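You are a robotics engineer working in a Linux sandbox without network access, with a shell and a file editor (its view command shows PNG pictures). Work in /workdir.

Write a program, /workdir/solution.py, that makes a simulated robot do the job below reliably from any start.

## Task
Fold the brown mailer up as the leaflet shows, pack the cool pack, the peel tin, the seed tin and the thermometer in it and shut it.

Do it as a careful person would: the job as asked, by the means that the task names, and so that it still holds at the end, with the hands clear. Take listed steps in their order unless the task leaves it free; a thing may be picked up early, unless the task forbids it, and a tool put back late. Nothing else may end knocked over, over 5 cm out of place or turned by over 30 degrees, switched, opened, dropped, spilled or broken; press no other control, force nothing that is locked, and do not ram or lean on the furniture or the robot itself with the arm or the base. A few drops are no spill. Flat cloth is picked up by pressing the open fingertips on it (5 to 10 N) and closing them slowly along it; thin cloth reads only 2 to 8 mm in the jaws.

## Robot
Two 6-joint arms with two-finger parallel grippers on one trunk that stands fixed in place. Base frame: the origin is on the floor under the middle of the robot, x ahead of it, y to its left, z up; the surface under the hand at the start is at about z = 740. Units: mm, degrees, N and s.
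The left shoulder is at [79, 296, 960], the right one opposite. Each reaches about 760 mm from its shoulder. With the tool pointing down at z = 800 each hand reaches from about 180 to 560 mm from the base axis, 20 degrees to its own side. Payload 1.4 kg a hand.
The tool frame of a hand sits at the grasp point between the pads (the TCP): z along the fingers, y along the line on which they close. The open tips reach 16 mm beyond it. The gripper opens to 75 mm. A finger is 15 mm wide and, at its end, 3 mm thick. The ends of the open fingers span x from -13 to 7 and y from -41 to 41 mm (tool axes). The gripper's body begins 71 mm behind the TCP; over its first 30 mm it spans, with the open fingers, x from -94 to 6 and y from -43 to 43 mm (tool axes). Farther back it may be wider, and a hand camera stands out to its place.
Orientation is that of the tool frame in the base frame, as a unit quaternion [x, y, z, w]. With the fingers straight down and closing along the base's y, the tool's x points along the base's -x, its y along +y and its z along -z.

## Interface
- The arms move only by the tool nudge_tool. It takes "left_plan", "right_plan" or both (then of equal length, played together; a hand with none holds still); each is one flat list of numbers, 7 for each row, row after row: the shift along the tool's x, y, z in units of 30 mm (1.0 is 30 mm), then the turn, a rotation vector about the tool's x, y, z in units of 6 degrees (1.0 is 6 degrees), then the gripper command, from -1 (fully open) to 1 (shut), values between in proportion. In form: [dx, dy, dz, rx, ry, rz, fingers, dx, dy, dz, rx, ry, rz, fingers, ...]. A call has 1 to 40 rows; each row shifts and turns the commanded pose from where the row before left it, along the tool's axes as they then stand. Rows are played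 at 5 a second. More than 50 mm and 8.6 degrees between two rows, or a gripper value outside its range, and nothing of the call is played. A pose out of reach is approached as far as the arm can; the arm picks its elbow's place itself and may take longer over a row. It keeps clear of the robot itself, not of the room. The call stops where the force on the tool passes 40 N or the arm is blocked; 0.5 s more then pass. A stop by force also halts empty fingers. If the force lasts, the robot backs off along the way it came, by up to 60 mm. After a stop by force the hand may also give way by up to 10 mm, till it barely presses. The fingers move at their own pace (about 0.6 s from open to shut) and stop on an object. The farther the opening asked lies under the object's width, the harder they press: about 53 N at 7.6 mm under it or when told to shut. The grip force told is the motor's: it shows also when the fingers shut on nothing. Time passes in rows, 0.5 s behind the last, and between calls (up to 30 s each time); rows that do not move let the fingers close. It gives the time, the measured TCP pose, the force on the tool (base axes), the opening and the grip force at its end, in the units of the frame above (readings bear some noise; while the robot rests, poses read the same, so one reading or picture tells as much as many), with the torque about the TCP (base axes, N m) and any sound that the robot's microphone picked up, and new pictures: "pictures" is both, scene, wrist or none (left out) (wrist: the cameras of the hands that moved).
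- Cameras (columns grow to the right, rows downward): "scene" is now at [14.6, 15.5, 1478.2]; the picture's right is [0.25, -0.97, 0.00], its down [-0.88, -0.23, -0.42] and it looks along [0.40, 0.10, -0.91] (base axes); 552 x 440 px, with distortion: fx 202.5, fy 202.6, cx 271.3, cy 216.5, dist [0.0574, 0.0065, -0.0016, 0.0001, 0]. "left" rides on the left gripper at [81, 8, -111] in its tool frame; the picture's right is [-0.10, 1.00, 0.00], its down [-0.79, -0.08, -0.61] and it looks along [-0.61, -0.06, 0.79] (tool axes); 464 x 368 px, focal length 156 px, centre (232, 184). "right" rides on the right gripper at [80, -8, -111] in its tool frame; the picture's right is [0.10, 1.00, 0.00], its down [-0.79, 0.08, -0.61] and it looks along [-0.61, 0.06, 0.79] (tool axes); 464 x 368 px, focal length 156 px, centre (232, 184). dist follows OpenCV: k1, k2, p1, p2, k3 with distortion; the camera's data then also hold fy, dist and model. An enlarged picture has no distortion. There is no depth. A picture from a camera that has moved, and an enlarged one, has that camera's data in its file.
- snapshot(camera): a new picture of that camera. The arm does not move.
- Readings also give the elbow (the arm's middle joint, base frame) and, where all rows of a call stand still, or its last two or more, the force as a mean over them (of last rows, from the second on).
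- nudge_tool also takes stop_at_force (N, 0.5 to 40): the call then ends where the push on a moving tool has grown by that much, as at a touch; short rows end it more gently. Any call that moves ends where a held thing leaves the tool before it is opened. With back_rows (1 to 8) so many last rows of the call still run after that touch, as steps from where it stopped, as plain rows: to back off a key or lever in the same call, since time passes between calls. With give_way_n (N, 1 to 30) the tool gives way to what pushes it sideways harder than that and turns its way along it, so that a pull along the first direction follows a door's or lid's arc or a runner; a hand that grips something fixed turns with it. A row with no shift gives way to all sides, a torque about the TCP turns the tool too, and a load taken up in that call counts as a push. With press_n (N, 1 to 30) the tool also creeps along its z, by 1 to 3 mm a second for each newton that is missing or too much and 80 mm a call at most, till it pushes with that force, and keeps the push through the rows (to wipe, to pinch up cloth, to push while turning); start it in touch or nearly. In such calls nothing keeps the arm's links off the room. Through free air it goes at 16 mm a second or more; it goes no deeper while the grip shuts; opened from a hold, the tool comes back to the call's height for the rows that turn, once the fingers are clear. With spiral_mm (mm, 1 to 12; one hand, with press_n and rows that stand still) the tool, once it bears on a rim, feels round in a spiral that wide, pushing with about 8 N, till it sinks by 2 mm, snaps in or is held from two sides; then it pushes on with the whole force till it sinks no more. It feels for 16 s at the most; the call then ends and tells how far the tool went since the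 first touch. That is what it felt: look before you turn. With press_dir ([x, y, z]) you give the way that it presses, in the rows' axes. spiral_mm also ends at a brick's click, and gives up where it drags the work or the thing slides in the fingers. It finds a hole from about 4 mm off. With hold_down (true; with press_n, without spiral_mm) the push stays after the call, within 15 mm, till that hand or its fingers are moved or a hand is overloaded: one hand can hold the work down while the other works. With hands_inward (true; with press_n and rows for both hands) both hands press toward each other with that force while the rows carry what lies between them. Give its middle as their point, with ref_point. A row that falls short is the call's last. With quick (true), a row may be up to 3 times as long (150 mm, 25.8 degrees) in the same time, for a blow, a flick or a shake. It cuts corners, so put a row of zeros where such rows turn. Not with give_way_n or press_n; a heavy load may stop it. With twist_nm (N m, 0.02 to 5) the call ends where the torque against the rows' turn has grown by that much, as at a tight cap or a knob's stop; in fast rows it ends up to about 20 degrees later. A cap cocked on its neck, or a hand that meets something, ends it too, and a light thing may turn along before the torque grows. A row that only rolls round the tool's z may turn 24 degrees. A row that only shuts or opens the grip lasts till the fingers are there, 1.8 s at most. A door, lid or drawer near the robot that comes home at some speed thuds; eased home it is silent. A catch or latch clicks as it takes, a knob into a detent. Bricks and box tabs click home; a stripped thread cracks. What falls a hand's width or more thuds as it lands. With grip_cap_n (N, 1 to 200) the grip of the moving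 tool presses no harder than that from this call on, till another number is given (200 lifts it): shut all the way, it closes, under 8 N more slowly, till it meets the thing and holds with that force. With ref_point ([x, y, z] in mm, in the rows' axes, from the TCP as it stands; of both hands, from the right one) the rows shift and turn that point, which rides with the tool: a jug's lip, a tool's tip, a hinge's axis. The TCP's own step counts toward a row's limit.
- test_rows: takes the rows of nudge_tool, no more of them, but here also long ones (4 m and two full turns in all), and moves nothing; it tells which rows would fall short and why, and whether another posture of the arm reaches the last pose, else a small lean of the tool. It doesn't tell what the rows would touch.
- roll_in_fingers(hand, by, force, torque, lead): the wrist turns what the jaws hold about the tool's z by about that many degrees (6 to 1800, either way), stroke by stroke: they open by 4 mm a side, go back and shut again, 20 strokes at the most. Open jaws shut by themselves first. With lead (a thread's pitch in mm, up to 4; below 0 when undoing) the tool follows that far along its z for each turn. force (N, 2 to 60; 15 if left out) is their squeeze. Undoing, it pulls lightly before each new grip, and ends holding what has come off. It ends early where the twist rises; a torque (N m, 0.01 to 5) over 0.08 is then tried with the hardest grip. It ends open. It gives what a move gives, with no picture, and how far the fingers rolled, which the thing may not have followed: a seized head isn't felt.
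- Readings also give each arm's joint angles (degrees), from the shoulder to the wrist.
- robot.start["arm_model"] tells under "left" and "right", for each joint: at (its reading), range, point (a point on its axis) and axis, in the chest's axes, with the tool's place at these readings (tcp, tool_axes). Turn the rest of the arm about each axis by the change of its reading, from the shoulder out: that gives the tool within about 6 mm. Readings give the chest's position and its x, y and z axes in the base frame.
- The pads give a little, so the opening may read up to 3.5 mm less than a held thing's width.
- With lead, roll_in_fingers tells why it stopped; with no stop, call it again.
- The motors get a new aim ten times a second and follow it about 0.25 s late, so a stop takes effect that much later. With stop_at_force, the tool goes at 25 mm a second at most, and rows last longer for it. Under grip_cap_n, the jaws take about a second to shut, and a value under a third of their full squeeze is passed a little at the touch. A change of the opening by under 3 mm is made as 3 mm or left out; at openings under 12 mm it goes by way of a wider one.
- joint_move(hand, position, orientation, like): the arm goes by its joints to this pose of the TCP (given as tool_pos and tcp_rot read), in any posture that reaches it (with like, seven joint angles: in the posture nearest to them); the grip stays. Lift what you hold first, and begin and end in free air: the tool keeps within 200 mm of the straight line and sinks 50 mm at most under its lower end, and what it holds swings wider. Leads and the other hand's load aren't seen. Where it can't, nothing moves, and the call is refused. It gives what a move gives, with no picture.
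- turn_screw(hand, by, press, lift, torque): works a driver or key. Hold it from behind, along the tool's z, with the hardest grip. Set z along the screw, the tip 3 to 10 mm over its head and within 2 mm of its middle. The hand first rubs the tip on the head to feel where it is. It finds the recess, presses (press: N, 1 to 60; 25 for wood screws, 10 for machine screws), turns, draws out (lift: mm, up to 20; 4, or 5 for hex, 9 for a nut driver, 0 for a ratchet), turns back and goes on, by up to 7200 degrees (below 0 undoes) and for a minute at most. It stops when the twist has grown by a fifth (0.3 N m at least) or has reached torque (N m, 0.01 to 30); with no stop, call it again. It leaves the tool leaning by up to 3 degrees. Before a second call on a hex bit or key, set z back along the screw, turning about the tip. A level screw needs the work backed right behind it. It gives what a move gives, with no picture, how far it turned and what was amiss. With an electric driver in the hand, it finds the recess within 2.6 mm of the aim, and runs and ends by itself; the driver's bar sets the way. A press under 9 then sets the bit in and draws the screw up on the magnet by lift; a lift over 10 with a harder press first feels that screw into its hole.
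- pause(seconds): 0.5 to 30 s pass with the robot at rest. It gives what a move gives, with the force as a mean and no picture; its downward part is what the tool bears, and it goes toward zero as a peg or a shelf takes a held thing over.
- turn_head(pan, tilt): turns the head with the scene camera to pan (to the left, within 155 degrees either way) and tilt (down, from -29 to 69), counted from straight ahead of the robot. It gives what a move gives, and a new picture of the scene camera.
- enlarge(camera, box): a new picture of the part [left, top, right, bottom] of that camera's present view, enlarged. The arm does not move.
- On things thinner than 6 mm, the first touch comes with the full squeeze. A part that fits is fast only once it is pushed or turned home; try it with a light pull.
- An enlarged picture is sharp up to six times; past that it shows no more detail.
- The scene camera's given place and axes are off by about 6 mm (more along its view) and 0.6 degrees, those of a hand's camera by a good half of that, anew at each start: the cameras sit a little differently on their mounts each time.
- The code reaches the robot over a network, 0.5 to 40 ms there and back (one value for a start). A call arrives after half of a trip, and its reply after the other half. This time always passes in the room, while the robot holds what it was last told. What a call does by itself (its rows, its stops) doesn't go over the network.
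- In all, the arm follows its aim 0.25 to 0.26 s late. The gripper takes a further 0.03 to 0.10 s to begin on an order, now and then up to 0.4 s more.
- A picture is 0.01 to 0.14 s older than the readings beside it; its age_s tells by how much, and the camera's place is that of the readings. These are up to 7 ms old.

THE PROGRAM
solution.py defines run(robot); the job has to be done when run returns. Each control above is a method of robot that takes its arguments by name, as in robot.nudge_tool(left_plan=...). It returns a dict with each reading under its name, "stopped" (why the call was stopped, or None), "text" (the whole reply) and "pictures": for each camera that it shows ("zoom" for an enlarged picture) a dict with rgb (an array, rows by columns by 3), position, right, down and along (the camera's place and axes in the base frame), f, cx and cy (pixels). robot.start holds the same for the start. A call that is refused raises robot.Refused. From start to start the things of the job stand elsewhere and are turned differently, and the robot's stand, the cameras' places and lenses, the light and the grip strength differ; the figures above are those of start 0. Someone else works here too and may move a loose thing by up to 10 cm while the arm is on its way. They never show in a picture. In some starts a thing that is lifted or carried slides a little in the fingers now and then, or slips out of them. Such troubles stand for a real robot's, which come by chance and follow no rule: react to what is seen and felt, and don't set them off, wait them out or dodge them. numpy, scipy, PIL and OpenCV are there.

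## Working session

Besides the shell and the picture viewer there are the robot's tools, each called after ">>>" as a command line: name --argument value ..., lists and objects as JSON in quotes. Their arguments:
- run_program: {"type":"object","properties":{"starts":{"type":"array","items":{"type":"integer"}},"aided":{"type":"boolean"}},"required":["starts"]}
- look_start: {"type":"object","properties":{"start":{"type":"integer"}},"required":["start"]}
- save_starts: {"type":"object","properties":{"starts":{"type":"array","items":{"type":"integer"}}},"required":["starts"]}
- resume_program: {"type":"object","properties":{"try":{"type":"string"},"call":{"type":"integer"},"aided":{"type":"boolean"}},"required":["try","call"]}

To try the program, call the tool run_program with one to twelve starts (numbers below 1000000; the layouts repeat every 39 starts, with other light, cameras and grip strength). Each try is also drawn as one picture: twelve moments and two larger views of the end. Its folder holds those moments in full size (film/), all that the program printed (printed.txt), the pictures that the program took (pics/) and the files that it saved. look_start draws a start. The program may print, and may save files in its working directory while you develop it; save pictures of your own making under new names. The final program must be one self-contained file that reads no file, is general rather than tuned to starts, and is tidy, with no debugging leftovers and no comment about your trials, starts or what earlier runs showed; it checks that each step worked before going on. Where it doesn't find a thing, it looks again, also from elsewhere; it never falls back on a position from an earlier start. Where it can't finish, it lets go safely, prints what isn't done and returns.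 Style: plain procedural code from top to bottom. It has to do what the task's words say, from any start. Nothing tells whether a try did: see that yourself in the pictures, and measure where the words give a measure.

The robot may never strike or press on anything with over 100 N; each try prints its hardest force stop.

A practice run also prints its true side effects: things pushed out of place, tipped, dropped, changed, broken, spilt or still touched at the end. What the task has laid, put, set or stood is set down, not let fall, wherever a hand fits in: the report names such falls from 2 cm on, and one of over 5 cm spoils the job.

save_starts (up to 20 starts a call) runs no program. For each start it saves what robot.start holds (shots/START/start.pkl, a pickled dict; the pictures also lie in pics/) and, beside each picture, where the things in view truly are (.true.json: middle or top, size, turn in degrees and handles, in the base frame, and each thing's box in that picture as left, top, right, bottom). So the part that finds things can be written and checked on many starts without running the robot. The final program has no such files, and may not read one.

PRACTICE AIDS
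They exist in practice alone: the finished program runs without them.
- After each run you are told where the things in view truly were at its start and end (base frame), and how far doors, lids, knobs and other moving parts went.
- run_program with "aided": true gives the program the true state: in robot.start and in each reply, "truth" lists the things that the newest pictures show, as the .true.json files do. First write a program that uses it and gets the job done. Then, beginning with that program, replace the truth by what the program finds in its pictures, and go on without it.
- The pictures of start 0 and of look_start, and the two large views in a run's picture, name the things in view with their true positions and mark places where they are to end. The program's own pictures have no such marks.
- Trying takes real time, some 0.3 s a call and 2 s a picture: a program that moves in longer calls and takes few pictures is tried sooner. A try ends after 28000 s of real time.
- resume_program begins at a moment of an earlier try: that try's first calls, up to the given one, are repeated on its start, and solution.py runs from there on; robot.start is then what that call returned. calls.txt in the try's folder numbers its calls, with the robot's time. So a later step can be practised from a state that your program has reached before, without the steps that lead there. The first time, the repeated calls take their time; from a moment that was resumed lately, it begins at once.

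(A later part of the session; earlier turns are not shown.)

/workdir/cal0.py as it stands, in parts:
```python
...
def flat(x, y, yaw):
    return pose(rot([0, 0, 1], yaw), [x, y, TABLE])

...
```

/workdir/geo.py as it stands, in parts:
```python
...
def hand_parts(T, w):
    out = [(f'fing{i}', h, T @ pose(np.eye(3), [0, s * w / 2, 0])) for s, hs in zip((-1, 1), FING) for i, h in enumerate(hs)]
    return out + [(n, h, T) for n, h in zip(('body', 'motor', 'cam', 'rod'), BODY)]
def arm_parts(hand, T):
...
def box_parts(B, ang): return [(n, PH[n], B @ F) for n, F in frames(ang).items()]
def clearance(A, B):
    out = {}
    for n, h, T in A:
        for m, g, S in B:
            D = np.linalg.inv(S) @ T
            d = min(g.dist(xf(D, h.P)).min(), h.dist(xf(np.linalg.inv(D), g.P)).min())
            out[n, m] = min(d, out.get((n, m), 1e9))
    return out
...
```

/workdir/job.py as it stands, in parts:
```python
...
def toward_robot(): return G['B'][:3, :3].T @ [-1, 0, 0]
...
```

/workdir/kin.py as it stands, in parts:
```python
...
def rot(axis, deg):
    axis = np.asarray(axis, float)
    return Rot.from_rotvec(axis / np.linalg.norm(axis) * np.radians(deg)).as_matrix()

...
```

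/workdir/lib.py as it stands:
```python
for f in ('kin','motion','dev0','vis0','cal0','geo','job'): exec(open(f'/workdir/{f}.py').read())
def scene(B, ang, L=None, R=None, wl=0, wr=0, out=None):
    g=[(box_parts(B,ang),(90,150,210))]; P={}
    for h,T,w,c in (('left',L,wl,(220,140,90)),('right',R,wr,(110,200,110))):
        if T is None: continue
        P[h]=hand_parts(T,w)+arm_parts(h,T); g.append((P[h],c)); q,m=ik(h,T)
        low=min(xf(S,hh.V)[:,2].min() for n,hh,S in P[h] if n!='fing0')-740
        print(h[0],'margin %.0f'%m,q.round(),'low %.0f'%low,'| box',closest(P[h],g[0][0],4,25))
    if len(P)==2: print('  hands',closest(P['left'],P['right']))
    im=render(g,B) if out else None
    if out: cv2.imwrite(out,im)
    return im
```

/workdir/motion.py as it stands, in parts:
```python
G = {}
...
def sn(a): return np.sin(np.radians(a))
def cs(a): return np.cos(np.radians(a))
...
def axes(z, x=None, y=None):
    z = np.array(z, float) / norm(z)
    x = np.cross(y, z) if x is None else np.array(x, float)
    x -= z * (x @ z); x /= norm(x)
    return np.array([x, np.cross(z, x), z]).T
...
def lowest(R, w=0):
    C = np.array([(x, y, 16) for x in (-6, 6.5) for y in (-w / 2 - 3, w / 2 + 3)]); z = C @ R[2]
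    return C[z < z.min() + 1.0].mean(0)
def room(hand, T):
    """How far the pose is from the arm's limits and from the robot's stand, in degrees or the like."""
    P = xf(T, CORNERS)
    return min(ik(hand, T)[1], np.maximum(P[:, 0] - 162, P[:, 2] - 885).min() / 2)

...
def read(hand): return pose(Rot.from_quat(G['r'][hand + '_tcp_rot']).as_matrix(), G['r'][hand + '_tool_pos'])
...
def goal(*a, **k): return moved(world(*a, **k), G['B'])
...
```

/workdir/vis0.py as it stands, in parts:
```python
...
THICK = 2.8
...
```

```bash
cd /workdir && python3 dry.py v 2>&1 | grep -E '^!!|MARK|hold|under|up|open|90|135|180' | cut -c1-110
```

```text
!! 109 {'leftbox': (3, ('body', 'tuck'), 3)}
!! 114 {'hands': (7, ('body', 'fing0'), 12)}
!! 125 {'leftbox': (-24, ('motor', 'tuck'), 18)}
!! 126 {'leftbox': (-20, ('motor', 'lid'), 0)}
!! 127 {'leftbox': (-22, ('motor', 'tuck'), 0)}
!! 131 {'leftbox': (-1, ('body', 'tuck'), 8)}
!! 132 {'leftbox': (1, ('j5', 'tuck'), 4)}
!! 133 {'leftbox': (2, ('j5', 'tuck'), 0)}
!! 137 {'rightbox': (-5, ('body', 'wingR'), 3)}
!! 140 {'rightbox': (0, ('body', 'wingR'), 0)}
!! 142 {'right': (1, [-4.0, 29.0, 141.0, 15.0, 30.0, -6.0])}
!! 143 {'rightbox': (6, ('body', 'wingR'), 13)}
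!! 145 {'rightbox': (5, ('body', 'wingR'), 0)}
!! 151 {'leftbox': (0, ('body', 'tuck'), 6)}
!! 152 {'leftbox': (2, ('fing3', 'tuck'), 0)}
!! 154 {'rightbox': (-1, ('body', 'tuck'), 8)}
!! 155 {'rightbox': (4, ('body', 'tuck'), 0)}
!! 156 {'rightbox': (-2, ('body', 'fearR'), 3)}
!! 160 {'leftbox': (-6, ('body', 'wingL'), 3)}
!! 163 {'leftbox': (0, ('body', 'wingL'), 0)}
!! 165 {'left': (-1, [-4.0, 30.0, 140.0, 17.0, 32.0, -5.0])}
!! 166 {'left': (1, [-3.0, 32.0, 141.0, 11.0, 32.0, -1.0]), 'leftbox': (6, ('body', 'wingL'), 13)}
!! 168 {'leftbox': (5, ('body', 'wingL'), 0)}
!! 174 {'rightbox': (0, ('body', 'tuck'), 6)}
!! 175 {'rightbox': (2, ('fing3', 'tuck'), 0)}
!! 177 {'rightbox': (6, ('fing3', 'wingR'), 4)}
!! 182 {'rightbox': (1, ('j5', 'tuck'), 0)}
!! 185 {'rightbox': (-1, ('j5', 'tuck'), 0)}
!! 186 {'rightbox': (5, ('body', 'wingR'), 0)}
!! 190 {'leftbox': (6, ('fing3', 'wingL'), 4)}
!! 195 {'leftbox': (2, ('j5', 'tuck'), 0)}
!! 198 {'leftbox': (-1, ('j5', 'tuck'), 0)}
!! 199 {'leftbox': (5, ('body', 'wingL'), 0)}
!! 203 {'leftbox': (-1, ('body', 'tuck'), 8)}
!! 204 {'leftbox': (1, ('j5', 'tuck'), 4)}
!! 205 {'leftbox': (-2, ('body', 'fearL'), 3)}
!! 215 {'rightbox': (5, ('j5', 'tuck'), 6), 'hands': (6, ('j5', 'j5'), 6)}
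!! 217 {'rightbox': (3, ('j5', 'tuck'), 1), 'hands': (6, ('j5', 'j5'), 0)}
!! 219 {'rightbox': (1, ('j5', 'tuck'), 0)}
!! 222 {'rightbox': (1, ('j5', 'tuck'), 0)}
111 hold l [ 0.  12.   2.8] miss [-0.  0. -0.] ff [  0.   0. -16.] F [ 0.   0.  21.6] w 0.0
112 under r [  -0.1 -102.5   10. ] miss [0.1 0.  0. ] ff [0. 0. 0.] F [0. 0. 0.] w 0.0
113 under box None 
MARK front 120
MARK turned 130
133 hold l [-30.  -12.    2.8] miss [-0. -0. -0.] ff [  0.   0. -14.] F [ 0.   0.  18.9] w 0.0
MARK ears 153
156 hold r [ 30.1 -12.1   2.8] miss [-0.1  0.1  0. ] ff [  0.   0. -14.] F [ 0.   0.  18.9] w 0.0
MARK ears 176
   shut 55 18.900000000000002
MARK pinch 189
   shut 55 18.900000000000002
MARK pinch 202
205 hold l [-30.  -12.    2.8] miss [-0. -0. -0.] ff [  0.   0. -14.] F [ 0.   0.  18.9] w 0.0
207 under r [197.2 -14.   11. ] miss [-0.  0.  0.] ff [0. 0. 0.] F [0. 0. 0.] w 0.0
208 under box None 
209 up r [ 58.7 -14.1  88.3] miss [-0.   0.1  0.1] ff [-1.7  0.  -2.3] F [2.2 0.  3.1] w 0.0
210 up box None 
211 open r [ 54.7 -14.1  82.7] miss [-0.   0.1  0.1] ff [-1.3  0.  -2.7] F [1.8 0.  3.6] w 60.0
212 open box None 
213 90 r [ 50.2 -14.1  64.9] miss [-0.1  0.1  0.1] ff [ 0.1  0.  -3. ] F [-0.1  0.   4. ] w 54.0
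214 90 box None 
215 135 r [ 59.7 -14.1  36.8] miss [-0.1  0.1  0. ] ff [ 2.8  0.  -2.8] F [-3.8  0.   3.8] w 37.0
216 135 box None 
219 180 r [ 85.1 -14.1  22.3] miss [-0.1  0.1  0. ] ff [0. 0. 0.] F [0. 0. 0.] w 0.0
220 180 box None 
```

```bash
cd /workdir && cat > t8.py <<'E'
exec(open('lib.py').read())
G['B']=flat(345,-57,0)
for u,v,lean,fl in ((0,-20,15,0),(45,-20,15,0),(55,-20,15,0),(45,-20,15,-10),(45,-15,20,0),(45,-10,25,0),(55,-10,25,-10)):
    R=axes([0,sn(lean),-cs(lean)],x=toward_robot())@rot([0,-1,0],fl); T=goal(R,[u,v,THICK],lowest(R))['T']
    P=hand_parts(T,0)+arm_parts('right',T); out=[]
    for a in (100,110,120,130,144):
        for l in range(5,-80,-2):
            c=clearance(P[:9],box_parts(G['B'],dict(back=a,lid=l,tuck=20))[3:4])
            if min(c.values())>0: break
        for t in range(20,-80,-3):
            c=clearance(P,box_parts(G['B'],dict(back=a,lid=l,tuck=t))[4:5])
            if min(c.values())>0: break
        out.append(f'{a}: lid {l} tuck {t} {min(c,key=c.get)[0]}')
    print(u,v,lean,fl,room('right',T).round(),' | '.join(out))
E
python3 t8.py
```

```text
0 -20 15 0 43.0 100: lid 5 tuck 20 link | 110: lid 5 tuck -22 j5 | 120: lid -9 tuck -22 j5 | 130: lid -25 tuck -13 j5 | 144: lid -53 tuck 20 j5
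45 -20 15 0 56.0 100: lid 5 tuck 20 j4 | 110: lid 5 tuck 14 motor | 120: lid -9 tuck 17 motor | 130: lid -25 tuck 20 motor | 144: lid -53 tuck 20 body
55 -20 15 0 54.0 100: lid 5 tuck 20 link | 110: lid 5 tuck 20 motor | 120: lid -9 tuck 20 motor | 130: lid -25 tuck 20 motor | 144: lid -53 tuck 20 body
45 -20 15 -10 41.0 100: lid 5 tuck 20 j4 | 110: lid 5 tuck 20 motor | 120: lid -9 tuck 20 cam | 130: lid -25 tuck 20 motor | 144: lid -53 tuck 20 body
45 -15 20 0 60.0 100: lid 5 tuck 20 link | 110: lid 5 tuck 20 motor | 120: lid -5 tuck 17 motor | 130: lid -21 tuck 20 motor | 144: lid -49 tuck 20 body
45 -10 25 0 64.0 100: lid 5 tuck 20 j4 | 110: lid 5 tuck 20 motor | 120: lid -1 tuck 17 motor | 130: lid -19 tuck 20 motor | 144: lid -47 tuck 20 body
55 -10 25 -10 46.0 100: lid 5 tuck 20 j4 | 110: lid 5 tuck 20 body | 120: lid -1 tuck 20 cam | 130: lid -19 tuck 20 body | 144: lid -49 tuck 20 body
```

```bash
cd /workdir; ls; cat job.py; cat e9.py
```

```text
__pycache__
act.py
cal0.py
dev0.py
dev1.py
dry.py
e1.py
e10.py
e2.py
e3.py
e4.py
e5.py
e6.py
e7.py
e8.py
e9.py
geo.py
job.py
kin.py
lib.py
mk.sh
mont.py
motion.py
old
ov.py
pics
runs
shots
solution.py
start0
t1.py
t2.py
t3.py
t4.py
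t5.py
t6.py
t7.py
t8.py
tmp
vis0.py
MIDDLE = np.array([0, 60, THICK])
def pose2(B): return np.array([B[0, 3], B[1, 3], np.degrees(np.arctan2(B[1, 0], B[0, 0]))])
def placed(A, B, t): return between(A @ shift(MIDDLE), B @ shift(MIDDLE), t) @ shift(-MIDDLE)
def upright(hand, p, lean=0, roll=0): return aim(lean, np.degrees(np.arctan2(p[1] - 300 * SIDE[hand], p[0] - 60)), roll)
def slide(B, spots, press=7):
    A = G['B']; dz = {h: 0 for h in spots}
    def g(h, t, z=0, f=0, pull=0):
        p = xf(placed(A, B, t), [*spots[h], THICK]); d = xf(placed(A, B, t + .01), [*spots[h], THICK]) - p
        return world(upright(h, p), p + UP * (z + dz[h]), TIP, f * (pull * d / norm(d) - UP))
    travel(**{h: g(h, 0, 35) for h in spots})
    drive(**{h: [g(h, 0, 7), g(h, 0), g(h, 0, 0, press)] for h in spots}, mm=10)
    for h in spots: dz[h] += bear(h, press + 3)
    drive(**{h: [g(h, t, 0, press, 1.0) for t in np.linspace(0, 1, 6)] for h in spots}, mm=20)
    drive(**{h: [g(h, 1, 3), g(h, 1, 35)] for h in spots}, mm=15)
    G['B'] = B

def flap_axes(out, a):
    d = np.array([*out, 0.0])
    return cs(a) * d + sn(a) * UP, cs(a) * UP - sn(a) * d
def toward_robot(): return G['B'][:3, :3].T @ [-1, 0, 0]
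def pinch_up(hand, crease, out, length, tilt=40, dip=-3.7, cap=13, lean=0):
    """One fingertip in the crease, the other on the flap's edge; the hand tilts and takes the flap up."""
    c, d = np.array([*crease, THICK]), np.array([*out, 0.0]); wide = length + 13
    def way(t, f=0, z=0, w=0, share=0):
        e, n = flap_axes(out, t); R = axes(-n, x=toward_robot()) @ rot([0, -1, 0], lean)
        return goal(R, c + share * length * e + UP * z, (min(lean, 6), np.sign(R[:, 1] @ e) * (share - .5) * length, 16), -f * UP, w)
    level = lambda f, z, w=wide: way(dip, f, z - 1.4 - length / 2 * sn(dip), w, .5)
    travel(**{hand: level(0, 40)})
    drive(**{hand: [level(0, 8), level(0, 0), level(14, 0)]}, mm=8)
    dz = bear(hand, 21)
    drive(**{hand: level(14, dz, 0)}, settle=5, grip_cap_n=cap); print('   shut', width(hand), force(hand)[2])
    for t in ([7, 13] if tilt < 15 else [7, tilt * .6, tilt]):
        ok = drive(**{hand: way(t, 16, dz)}, deg=6, grip_cap_n=cap if t < 8 else 22) and width(hand) > length - 14; print('   tilt', t, width(hand), force(hand)[2])
        if not ok: break
        if t < tilt: dz += bear(hand, 21)
    if ok: call('pause', seconds=3)
    peek('pinched')
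    drive(**{hand: [way(t / 2, 10, dz), way(t / 2, 0, 5)]}, deg=6)
    drive(**{hand: way(t / 2, 0, 8, wide)}, settle=1, grip_cap_n=200)
    drive(**{hand: way(t / 2, 0, 50, wide)})
    return ok

def above(hand, g, height):
    """The goal lifted to that height over the table, leant forward as far as the arm needs."""
    p = xf(g['T'], TIP); p[2] = TABLE + height
    side = np.cross(p - [60, 300 * SIDE[hand], 0], UP) * [1, 1, 0]
    return max((world(rot(side, a) @ g['T'][:3, :3], p, w=g['w']) for a in range(0, 41, 5)), key=lambda o: min(room(hand, o['T']), 8))
def hop(hand, g, height=250):
    travel(**{hand: [above(hand, stay(hand), height), above(hand, g, height)]})
    drive(**{hand: g}, mm=35)
def hold(hand, R, spot, press=22, height=0):
    g = lambda z, f: goal(R, [*spot, THICK + z], lowest(R), -f * UP)
    if height: hop(hand, g(40, 0), height)
    else: travel(**{hand: back_off(g(40, 0), 60)})
    drive(**{hand: g(10, 0)}, mm=20)
    drive(**{hand: [g(0, 0), g(0, press - 6)]}, mm=5); bear(hand, press); sh('hold', hand)
def let_go(hand, mm=60, up=40):
    g = stay(hand)
    drive(**{hand: [back_off(g, 0, 4), back_off(g, mm, up)]}, mm=25)
def poke(crease, out, r, z, lean, F=(0, 0), w=0):
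    """Fingers that point in over a crease; the upper one's tip is r outside the crease and z above the table."""
    d = np.array([*out, 0.0]); R = axes(-sn(lean) * d - cs(lean) * UP, x=toward_robot())
    return goal(R, [*crease, 0] + r * d + z * UP, (0, -(w / 2 + 3) * np.sign(R[:, 1] @ d), 16), F[0] * d + F[1] * UP, w)
def on_flap(crease, out, a, r, lean, f=0):
    return poke(crease, out, r * cs(a) + 1.4 * sn(a), 1.4 + r * sn(a) - 1.4 * cs(a), lean, (-f * sn(a), f * cs(a)))
def overfold(hand, crease, out, angles, leans):
    """Pushes a long wall over past upright, holds it there till the crease has set, and lets it come back."""
    way = lambda a, f: on_flap(crease, out, a, 50 - a / 25, np.interp(a, angles, leans), f)
    drive(**{hand: [way(a, 1 + a / 25) for a in np.linspace(angles[0], 136, 9)] + [way(144, 16)]}, mm=10); sh('peak', hand)
    call('pause', seconds=7); peek('peak')
    drive(**{hand: [way(a, f) for a, f in ((125, 3), (100, 1), (80, 0), (70, 0))]}, mm=15)
    drive(**{hand: back_off(stay(hand), 40, 20)})
def fold_back(holder, hand):
    c, out = (0, 56.5), (0, 1)
    hold(holder, axes([0, sn(44), -cs(44)], x=toward_robot()), (0, -36))
    travel(**{hand: poke(c, out, 250, 50, 57)})
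    drive(**{hand: [poke(c, out, 234, 10, 57), poke(c, out, 202, 10, 57), poke(c, out, 198, 25, 68)]}, mm=10)
    drive(**{hand: [on_flap(c, out, a, r, 80) for a, r in ((16, 198), (33, 198), (52, 198), (35, 195), (33, 150), (32, 110))]}, mm=20)
    drive(**{hand: [on_flap(c, out, a, 105 + a / 6, 80, 2) for a in (45, 60, 70, 80)]}, mm=20); peek('up')
    drive(**{hand: [on_flap(c, out, a, 112, 80) for a in (60, 40)] + [poke(c, out, 90, 24, 68)]}, mm=25)
    drive(**{hand: [poke(c, out, 43, 22, 68)]}, mm=12)
    overfold(hand, c, out, [35, 50, 80, 130], [68, 76, 76, 55]); G['ang']['back'] = 84
    let_go(holder)
def fold_front(holder, hand):
    c, out = (0, -56.5), (0, -1)
    travel(**{hand: poke(c, out, 85, 50, 50)})
    hold(holder, axes([0, sn(7), -cs(7)], x=toward_robot()) @ rot([0, -1, 0], 12), (0, 12), height=260)
    drive(**{hand: [poke(c, out, 70, 10, 50), poke(c, out, 46, 10, 50)]}, mm=10); sh('under', hand); peek('under')
    overfold(hand, c, out, [20, 50, 140], [50, 60, 60]); G['ang']['front'] = 85
    let_go(holder, 0, 85)
def carry_box(hand, B):
    """Takes the front wall between the fingers and draws the mailer over the table."""
    A = G['B']; R = axes(-UP, x=toward_robot() * [1, 0, 0]) @ rot([0, -1, 0], 18)
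    g = lambda t, z, w: moved(world(R, [0, -57, z], w=w), placed(A, B, t))
    drive(**{hand: g(0, 85, 45)})
    drive(**{hand: g(0, 25, 45)}, mm=20)
    drive(**{hand: g(0, 25, 0)}, settle=3); print('   grip', width(hand))
    drive(**{hand: [g(t, 27, 0) for t in np.linspace(0, 1, 8)]}, mm=20, deg=5, settle=1)
    drive(**{hand: [g(1, 25, 0), g(1, 25, 45)]}, settle=2)
    drive(**{hand: g(1, 100, 45)}); G['B'] = B
def side_hand(s): return 'right' if s > 0 else 'left'
def hold_base(s):
    """The other hand holds the floor of the mailer down for work on side s."""
    R = rot([0, 1, 0], -10 * s) @ axes([0, sn(22), -cs(22)], x=[0, -1, 0])
    g = lambda z, f: goal(R, [-30 * s, -12, THICK + z], lowest(R), -f * UP); hand = side_hand(-s)
    travel(**{hand: g(110, 0)})
    drive(**{hand: g(10, 0)}, mm=20)
    drive(**{hand: [g(0, 0), g(0, 14)]}, mm=5); bear(hand, 20); sh('hold', hand)
def fold_ear(s, e):
    hand = side_hand(s); wall = 'back' if e > 0 else 'front'; W = frames({wall: G['ang'][wall]})[wall]
    clear = 8 if e > 0 else 18
    def way(a, r=28, f=0, z=20, off=0):
        d, n = np.array([s * cs(a), 0, sn(a)]), np.array([s * sn(a), 0, -cs(a)])
        yaw = np.interp(a, [30, 145], [8, 40] if e > 0 else [0, 10])
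        R = axes([-s * sn(57) * cs(yaw), sn(57) * sn(yaw), -cs(57)], x=[0, -1, 0])
        p = xf(W, [90 * s, (56.5 + z) * e, 1.4] + r * d + (7 + off) * n); p[2] = z
        return goal(R, p, TIP, [-f * s * sn(min(a, 90)), -f * e * cs(min(a, 90)), 0])
    travel(**{hand: way(-12, 80, 0, 45, clear)})
    drive(**{hand: [way(-12, 60, 0, 20, clear), way(-12, 40, 0, 20, clear)] + [way(a, 38 - a / 9, .5 + a / 70) for a in range(0, 101, 20)]}, mm=12); peek('100')
    drive(**{hand: [way(a, r, f) for a, r, f in ((120, 30, 2.5), (135, 36, 3.5), (146, 42, 4.5))]}, mm=12); sh('ear', hand)
    call('pause', seconds=6); peek('peak')
    drive(**{hand: [way(125, 32), way(95), way(75, off=25, z=25), way(75, off=60, z=55)]}, mm=20)
    G['ang'][wall[0] + 'ear' + 'RL'[s < 0]] = 88; look('rel')
def leave_base(s):
    hand = side_hand(-s); g = stay(hand)
    drive(**{hand: [back_off(g, 0, 4), back_off(g, 0, 110)]}, mm=25); go_home(hand)
def fold_side(s):
    hand = side_hand(s); c, out = (93.2 * s, -14), (s, 0)
    def way(a, b, lean, f=0, w=0, d=44):
        r = 58.1 * cs(a) + 6.8 * cs(a + b / 2) + (d - 6.8) * cs(a + b) + 1.4 * sn(a + b)
        z = 1.4 + 58.1 * sn(a) + 6.8 * sn(a + b / 2) + (d - 6.8) * sn(a + b) - 1.4 * cs(a + b)
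        return tip(r, z, lean, (-f * sn(a + b), f * cs(a + b)), w, np.interp(a + b, [120, 200], [3, 0]))
    def tip(r, z, lean, F=(0, 0), w=0, side=3):
        R = rot([0, s, 0], lean) @ axes([0, sn(20), -cs(20)], x=[0, -1, 0])
        return goal(R, [c[0] + s * r, c[1], z], (0, -(w / 2 + side) * s * np.sign(R[0, 1]), 16), [s * F[0], 0, F[1]], w)
    travel(**{hand: tip(150, 50, 55)})
    drive(**{hand: [tip(132, 11, 55), tip(104, 11, 55)]}, mm=10); sh('under', hand); peek('under')
    drive(**{hand: [way(a, 20 + .35 * a, np.interp(a, [10, 40, 92], [58, 62, 42]), 1 + a / 50) for a in (10, 25, 40, 55, 70, 82, 92)]}, mm=12); sh('up', hand); peek('up')
    drive(**{hand: way(92, 62, 40, 3, 60)}, settle=2); sh('open', hand); peek('open')
    drive(**{hand: way(91, 90, 22, 3, 54)}, mm=8, deg=4); sh('90', hand); peek('90')
    drive(**{hand: [way(90, 112, 8, 4, 46), way(90, 135, 0, 4, 37)]}, mm=8, deg=4); sh('135', hand); peek('135')
    drive(**{hand: way(90, 160, 0, 0, 22)}, mm=8); sh('160', hand); peek('160')
    drive(**{hand: dict(way(90, 180, 0, 0, 9.6), w=0)}, settle=4); sh('180', hand); peek('180')
    call('pause', seconds=2)
    drive(**{hand: stay(hand, w=30)}, settle=2); peek('rel')
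    drive(**{hand: back_off(stay(hand), 0, 70)}); look('end')
def run(robot):
    resume(robot,'044',105);look()
    fold_front('left','right');look();mark('front')
    go_home('right');carry_box('left',flat(365,0,-90));look();go_home();look();mark('turned')
    for s in (1,-1):
        hold_base(s);fold_ear(s,1);fold_ear(s,-1);go_home(side_hand(s));leave_base(s);look();mark('ears')
    for s in (1,-1):
        pinch_up(side_hand(s),(158.1*s,-10),(s,0),55.4,32,lean=20);go_home(side_hand(s));look();mark('pinch')
    hold_base(1);fold_side(1)
```

```bash
cd /workdir; cat motion.py; cat dev0.py; cat mk.sh
```

```text
G = {}
UP = np.array([0, 0, 1.0])
DOWN = np.diag([-1.0, 1.0, -1.0])
TIP = np.array([0, 0, 16.0])
STIFF = np.array([200, 330, 250, 27, 30, 10.]) * np.pi / 180
PLAY = np.array([.12, .3, .12, .55, .6, .55])
CORNERS = np.array([(x, y, z) for x, z in ((6, 16), (-92, -56), (-94, -101), (97, -96), (97, -130), (-80, -200), (-8, -200)) for y in (-30, 30)], float)

def sn(a): return np.sin(np.radians(a))
def cs(a): return np.cos(np.radians(a))
def xf(T, P): return np.asarray(P, float) @ T[:3, :3].T + T[:3, 3]
def shift(p): return pose(np.eye(3), p)
def inv(T): return np.linalg.inv(T)
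def norm(v): return np.linalg.norm(v)
def axes(z, x=None, y=None):
    z = np.array(z, float) / norm(z)
    x = np.cross(y, z) if x is None else np.array(x, float)
    x -= z * (x @ z); x /= norm(x)
    return np.array([x, np.cross(z, x), z]).T
def aim(lean, toward, roll=0):
    """Fingers leant from straight down toward azimuth `toward`; at roll 0 the camera trails, underneath."""
    return rot(UP, toward) @ rot([0, -1, 0], lean) @ rot(UP, roll) @ DOWN
def between(A, B, t):
    rv = Rot.from_matrix(A[:3, :3].T @ B[:3, :3]).as_rotvec()
    return pose(A[:3, :3] @ Rot.from_rotvec(rv * t).as_matrix(), A[:3, 3] + t * (B[:3, 3] - A[:3, 3]))
def gap(A, B):
    return norm(A[:3, 3] - B[:3, 3]), np.degrees(Rot.from_matrix(A[:3, :3].T @ B[:3, :3]).magnitude())
def lowest(R, w=0):
    C = np.array([(x, y, 16) for x in (-6, 6.5) for y in (-w / 2 - 3, w / 2 + 3)]); z = C @ R[2]
    return C[z < z.min() + 1.0].mean(0)
def room(hand, T):
    """How far the pose is from the arm's limits and from the robot's stand, in degrees or the like."""
    P = xf(T, CORNERS)
    return min(ik(hand, T)[1], np.maximum(P[:, 0] - 162, P[:, 2] - 885).min() / 2)

def call(name, **k):
    r = getattr(G['robot'], name)(**k)
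    if 'left_tool_pos' in r: G['r'] = r
    log(name, r, args=k)
    return r
def read(hand): return pose(Rot.from_quat(G['r'][hand + '_tcp_rot']).as_matrix(), G['r'][hand + '_tool_pos'])
def where(hand): return to_true(hand, read(hand))
def force(hand): return np.array(G['r'][hand + '_contact_force'], float)
def width(hand): return G['r'][hand + '_grip_width']
def take_stock(hand):
    """The hand's aim is where it is now."""
    G[hand].update(cmd=read(hand), T=where(hand), F=np.zeros(3), q=ik(hand, read(hand))[0])
def begin(robot):
    G.update(robot=robot, r=robot.start)
    for h in SIDE:
        G[h] = dict(at=TIP, w=75, lag=np.zeros(6), adrift=True); take_stock(h)

def world(R, p, point=TIP, F=(0, 0, 0), w=0):
    """A goal: tool axes R, tool point `point` at p, pushing with F, jaws w apart."""
    return dict(T=pose(R, np.array(p, float) - R @ point), F=np.array(F, float), at=np.array(point, float), w=w)
def moved(g, T): return dict(g, T=T @ g['T'], F=T[:3, :3] @ g['F'])
def goal(*a, **k): return moved(world(*a, **k), G['B'])
def stay(hand, **k): return dict({n: G[hand][n] for n in ('T', 'F', 'at', 'w')}, **k)
def back_off(g, mm, up=0): return dict(moved(g, shift(up * UP - mm * g['T'][:3, 2])), F=np.zeros(3))
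def blend(hand, a, b, t, free):
    g = {k: a[k] + t * (b[k] - a[k]) for k in ('F', 'at', 'w')}
    if free and t < 1:
        qa, qb = ik(hand, a['T'])[0], ik(hand, b['T'])[0]
        return dict(g, T=fk(hand, qa + t * (qb - qa)), w=b['w'])
    return dict(g, T=between(a['T'] @ shift(a['at']), b['T'] @ shift(b['at']), t) @ shift(-g['at']))
def command(hand, g):
    """The pose to ask for, allowing for the joints' errors, softness and friction."""
    H = G[hand]; q = ik(hand, g['T'])[0]; _, P, A = fk(hand, q, True)
    tau = (np.cross((xf(g['T'], g['at']) - P) / 1e3, g['F']) * A).sum(1)
    q = q - joint_error(hand, q)
    H['lag'] = np.clip(H['lag'] + (q - H['q']) / .4, -1, 1); H['q'] = q
    return fk(hand, q + tau / STIFF + PLAY * H['lag'])
def drive(mm=30, deg=7, settle=0, free=False, pictures=None, **k):
    """Takes the hands named through their goals together; tells whether they got through without a stop."""
    ways = {h: k.pop(h) for h in SIDE if h in k}
    ways = {h: w if isinstance(w, list) else [w] for h, w in ways.items()}
    rows = {h: [] for h in ways}; G['free'] = free
    for i in range(max(map(len, ways.values()))):
        to = {h: w[min(i, len(w) - 1)] for h, w in ways.items()}; n = 1
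        for h, g in to.items():
            d, a = gap(G[h]['T'], g['T'])
            n = max(n, int(np.ceil(max(d / mm, a / deg, norm(g['F'] - G[h]['F']) / 8))))
            if room(h, g['T']) < 0: print('UNREACHABLE', len(LOG), h, g['T'][:3, 3], ik(h, g['T']), room(h, g['T']))
        for j in range(n):
            gs = {h: blend(h, G[h], g, (j + 1) / n, free) for h, g in to.items()}
            ends = {h: command(h, g) for h, g in gs.items()}
            parts = int(max(max(np.divide(gap(G[h]['cmd'], T), (48, 8.4))) for h, T in ends.items())) + 1
            for h, T in ends.items():
                D = between(np.eye(4), inv(G[h]['cmd']) @ T, 1); A = np.eye(4); G[h]['cmd'] = T
                for m in range(parts):
                    B = between(np.eye(4), D, (m + 1) / parts); E = inv(A) @ B; A = B
                    rows[h].append([*E[:3, 3] / 30, *np.degrees(Rot.from_matrix(E[:3, :3]).as_rotvec()) / 6, np.clip(1 - gs[h]['w'] / 37.5, -1, 1)])
        for h, g in to.items(): G[h].update(g)
    for r in rows.values(): r += [[0] * 6 + r[-1][6:]] * settle
    n = max(map(len, rows.values()))
    for i in range(0, n, 40):
        plans = {h + '_plan': [float(x) for row in r[i:i + 40] for x in row] for h, r in rows.items()}
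        if pictures and i + 40 >= n: plans['pictures'] = pictures
        r = call('nudge_tool', **plans, **k)
        for h in SIDE:
            if r['stopped'] or h + ' hand out of reach' in r['text']:
                take_stock(h); G[h]['adrift'] = True
        if r['stopped']: return False
    return True
def travel(**k): return drive(42, 7.5, free=True, **k)
def miss(hand): return xf(G[hand]['T'], G[hand]['at']) - xf(where(hand), G[hand]['at'])
def give(hand):
    """mm per N at the hand's working point."""
    g = G[hand]; _, P, A = fk(hand, ik(hand, g['T'])[0], True)
    J = np.cross(A, xf(g['T'], g['at']) - P)
    return J.T @ (J / (STIFF * 180 / np.pi)[:, None]) / 1e3
def insist(hand, tol=2.0, times=3, most=15):
    """Pushes harder, up to `most`, until the working point is where it is meant to be."""
    for i in range(times):
        if norm(miss(hand)) < tol: break
        F = G[hand]['F'] + np.linalg.solve(give(hand), miss(hand)) * .9
        drive(**{hand: stay(hand, F=F * min(1, most / norm(F)))})
def bear(hand, want, tol=3.5, times=2):
    """Corrects the height of the aim until the hand presses down with `want`; returns by how much."""
    total = 0
    for i in range(times):
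        e = force(hand)[2] - want
        if abs(e) < tol: break
        dz = np.clip(e / 2.2, -5, 5); total += dz
        drive(**{hand: moved(stay(hand), shift(dz * UP))})
    return total
def home(hand, w=75): return world(aim(20, -35 * SIDE[hand]), [295, 310 * SIDE[hand], 890], w=w)
def go_home(*hands):
    hands = hands or tuple(SIDE)
    travel(**{h: home(h, G[h]['w']) for h in hands})
    for h in hands:
        if G[h]['adrift']:
            T = G[h]['cmd']; G[h]['adrift'] = False
            call('joint_move', hand=h, position=T[:3, 3].tolist(), orientation=Rot.from_matrix(T[:3, :3]).as_quat().tolist(), like=G['r'][h + '_joint angles'])
import pickle, time, cv2, glob
np.set_printoptions(precision=1, suppress=True, linewidth=160)
LOG = []
def strip(b):
    if isinstance(b, dict): return {x: strip(y) for x, y in b.items() if x != 'rgb' and not callable(y)}
    return b
def log(kind, r, **k):
    d = {a: b for a, b in r.items() if a not in ('pictures', 'arm_model')}
    d['pics'] = strip(r.get('pictures', {})); d['kind'] = kind; d.update(k); d['n'] = len(LOG)
    d['G'] = strip({a: b for a, b in G.items() if a not in ('robot', 'r')}); d['ERR'] = ERR
    for c, p in r.get('pictures', {}).items(): cv2.imwrite(f'L{len(LOG):03d}_{c}.png', p['rgb'][..., ::-1])
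    if r.get('stopped'): print('STOPPED', len(LOG), r['stopped'][:90])
    if kind == 'nudge_tool':
        for l in r['text'].split('\n'):
            if not l.startswith(('time', 'left_', 'right_', 'chest', 'head', 'left joints', 'right joints', 'stops so far', 'stopped in')): print('   NOTE', len(LOG), l[:200])
    LOG.append(0); pickle.dump(d, open('log.pkl', 'ab'))
def entries(name):
    f = open(glob.glob(f'/workdir/runs/{name}*/log.pkl')[0], 'rb'); out = []
    while True:
        try: e = pickle.load(f)
        except EOFError: return out
        out += e if isinstance(e, list) else [e]
def resume(robot, name, n):
    L = [e for e in entries(name) if e['n'] == n][-1]
    G.update(L['G']); G['robot'] = robot; G['r'] = robot.start
    if 'left' not in G:
        for h in SIDE: G[h] = dict(G['H'][h], cmd=G['cmd'][h], w=(1 - G['grip'][h]) * 37.5, adrift=True)
    for h in SIDE: ERR[h][:] = L['ERR'][h]
    LOG.extend([0] * n); log('start', robot.start)
def mark(tag):
    log('mark', G['r']); LOG.pop(); print('MARK', tag, len(LOG) - 1)
def sh(tag, hand):
    g = G[hand]; Ri = G['B'][:3, :3].T
    print(len(LOG) - 1, tag, hand[0], xf(inv(G['B']) @ where(hand), g['at']), 'miss', Ri @ miss(hand), 'ff', Ri @ g['F'], 'F', Ri @ force(hand), 'w', width(hand))
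def zoom(X, w=60):
    p = G['scene']
    d = np.array(X) - p['position']; q = np.array([d @ p['right'], d @ p['down']]) / (d @ p['along']) * p['f'] + [p['cx'], p['cy']]
    return call('enlarge', camera='scene', box=[q[0] - w, q[1] - w * .797, q[0] + w, q[1] + w * .797])
def hzoom(hand, point=(0, 0, 16), w=40):
    q = project({'f': 156.5, 'cx': 232, 'cy': 184}, mount(hand), np.array(point, float))[0]
    return call('enlarge', camera=hand, box=[q[0] - w, q[1] - w * .793, q[0] + w, q[1] + w * .793])
def truth_state(r):
    ang = {}; B = None
    for t in r.get('truth', []):
        if t['name'] == 'brown mailer': B = (*t['centre'], t['yaw'], t['tilt'])
        if 'now' in t:
            w = t['name'].split()[2:]; s = {'left': 'L', 'right': 'R'}.get(w[0], ''); w = ' '.join(w[bool(s):])
            ang[{'front wall': 'front', 'back wall': 'back', 'tuck flap': 'tuck', 'front ear': 'fear', 'back ear': 'bear', 'outer wall': 'outer', 'inner wall': 'inner', 'wall top': 'top', 'lid wing': 'wing'}.get(w, w) + s] = t['now']
    return B, ang
def peek(tag='', w=60):
    B, ang = truth_state(zoom(xf(G['B'], [0, 20, 50]), w))
    print(len(LOG) - 1, tag, 'box', B, ' '.join(f'{n}:{a:.0f}' for n, a in sorted(ang.items()) if abs(a) > 1.5))
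    return B, ang
def look(tag='', w=70):
    B, ang = peek(tag, w)
    if B: G['B'] = flat(*(np.array([B[0], B[1], B[3]]) + G['dB']))
    G.setdefault('ang', {}).update(ang)
#!/bin/bash
cd /workdir; cat kin.py motion.py dev0.py vis0.py cal0.py geo.py job.py "$@" > solution.py; python3 dry.py 2>&1 | tail -${N:-14}
```

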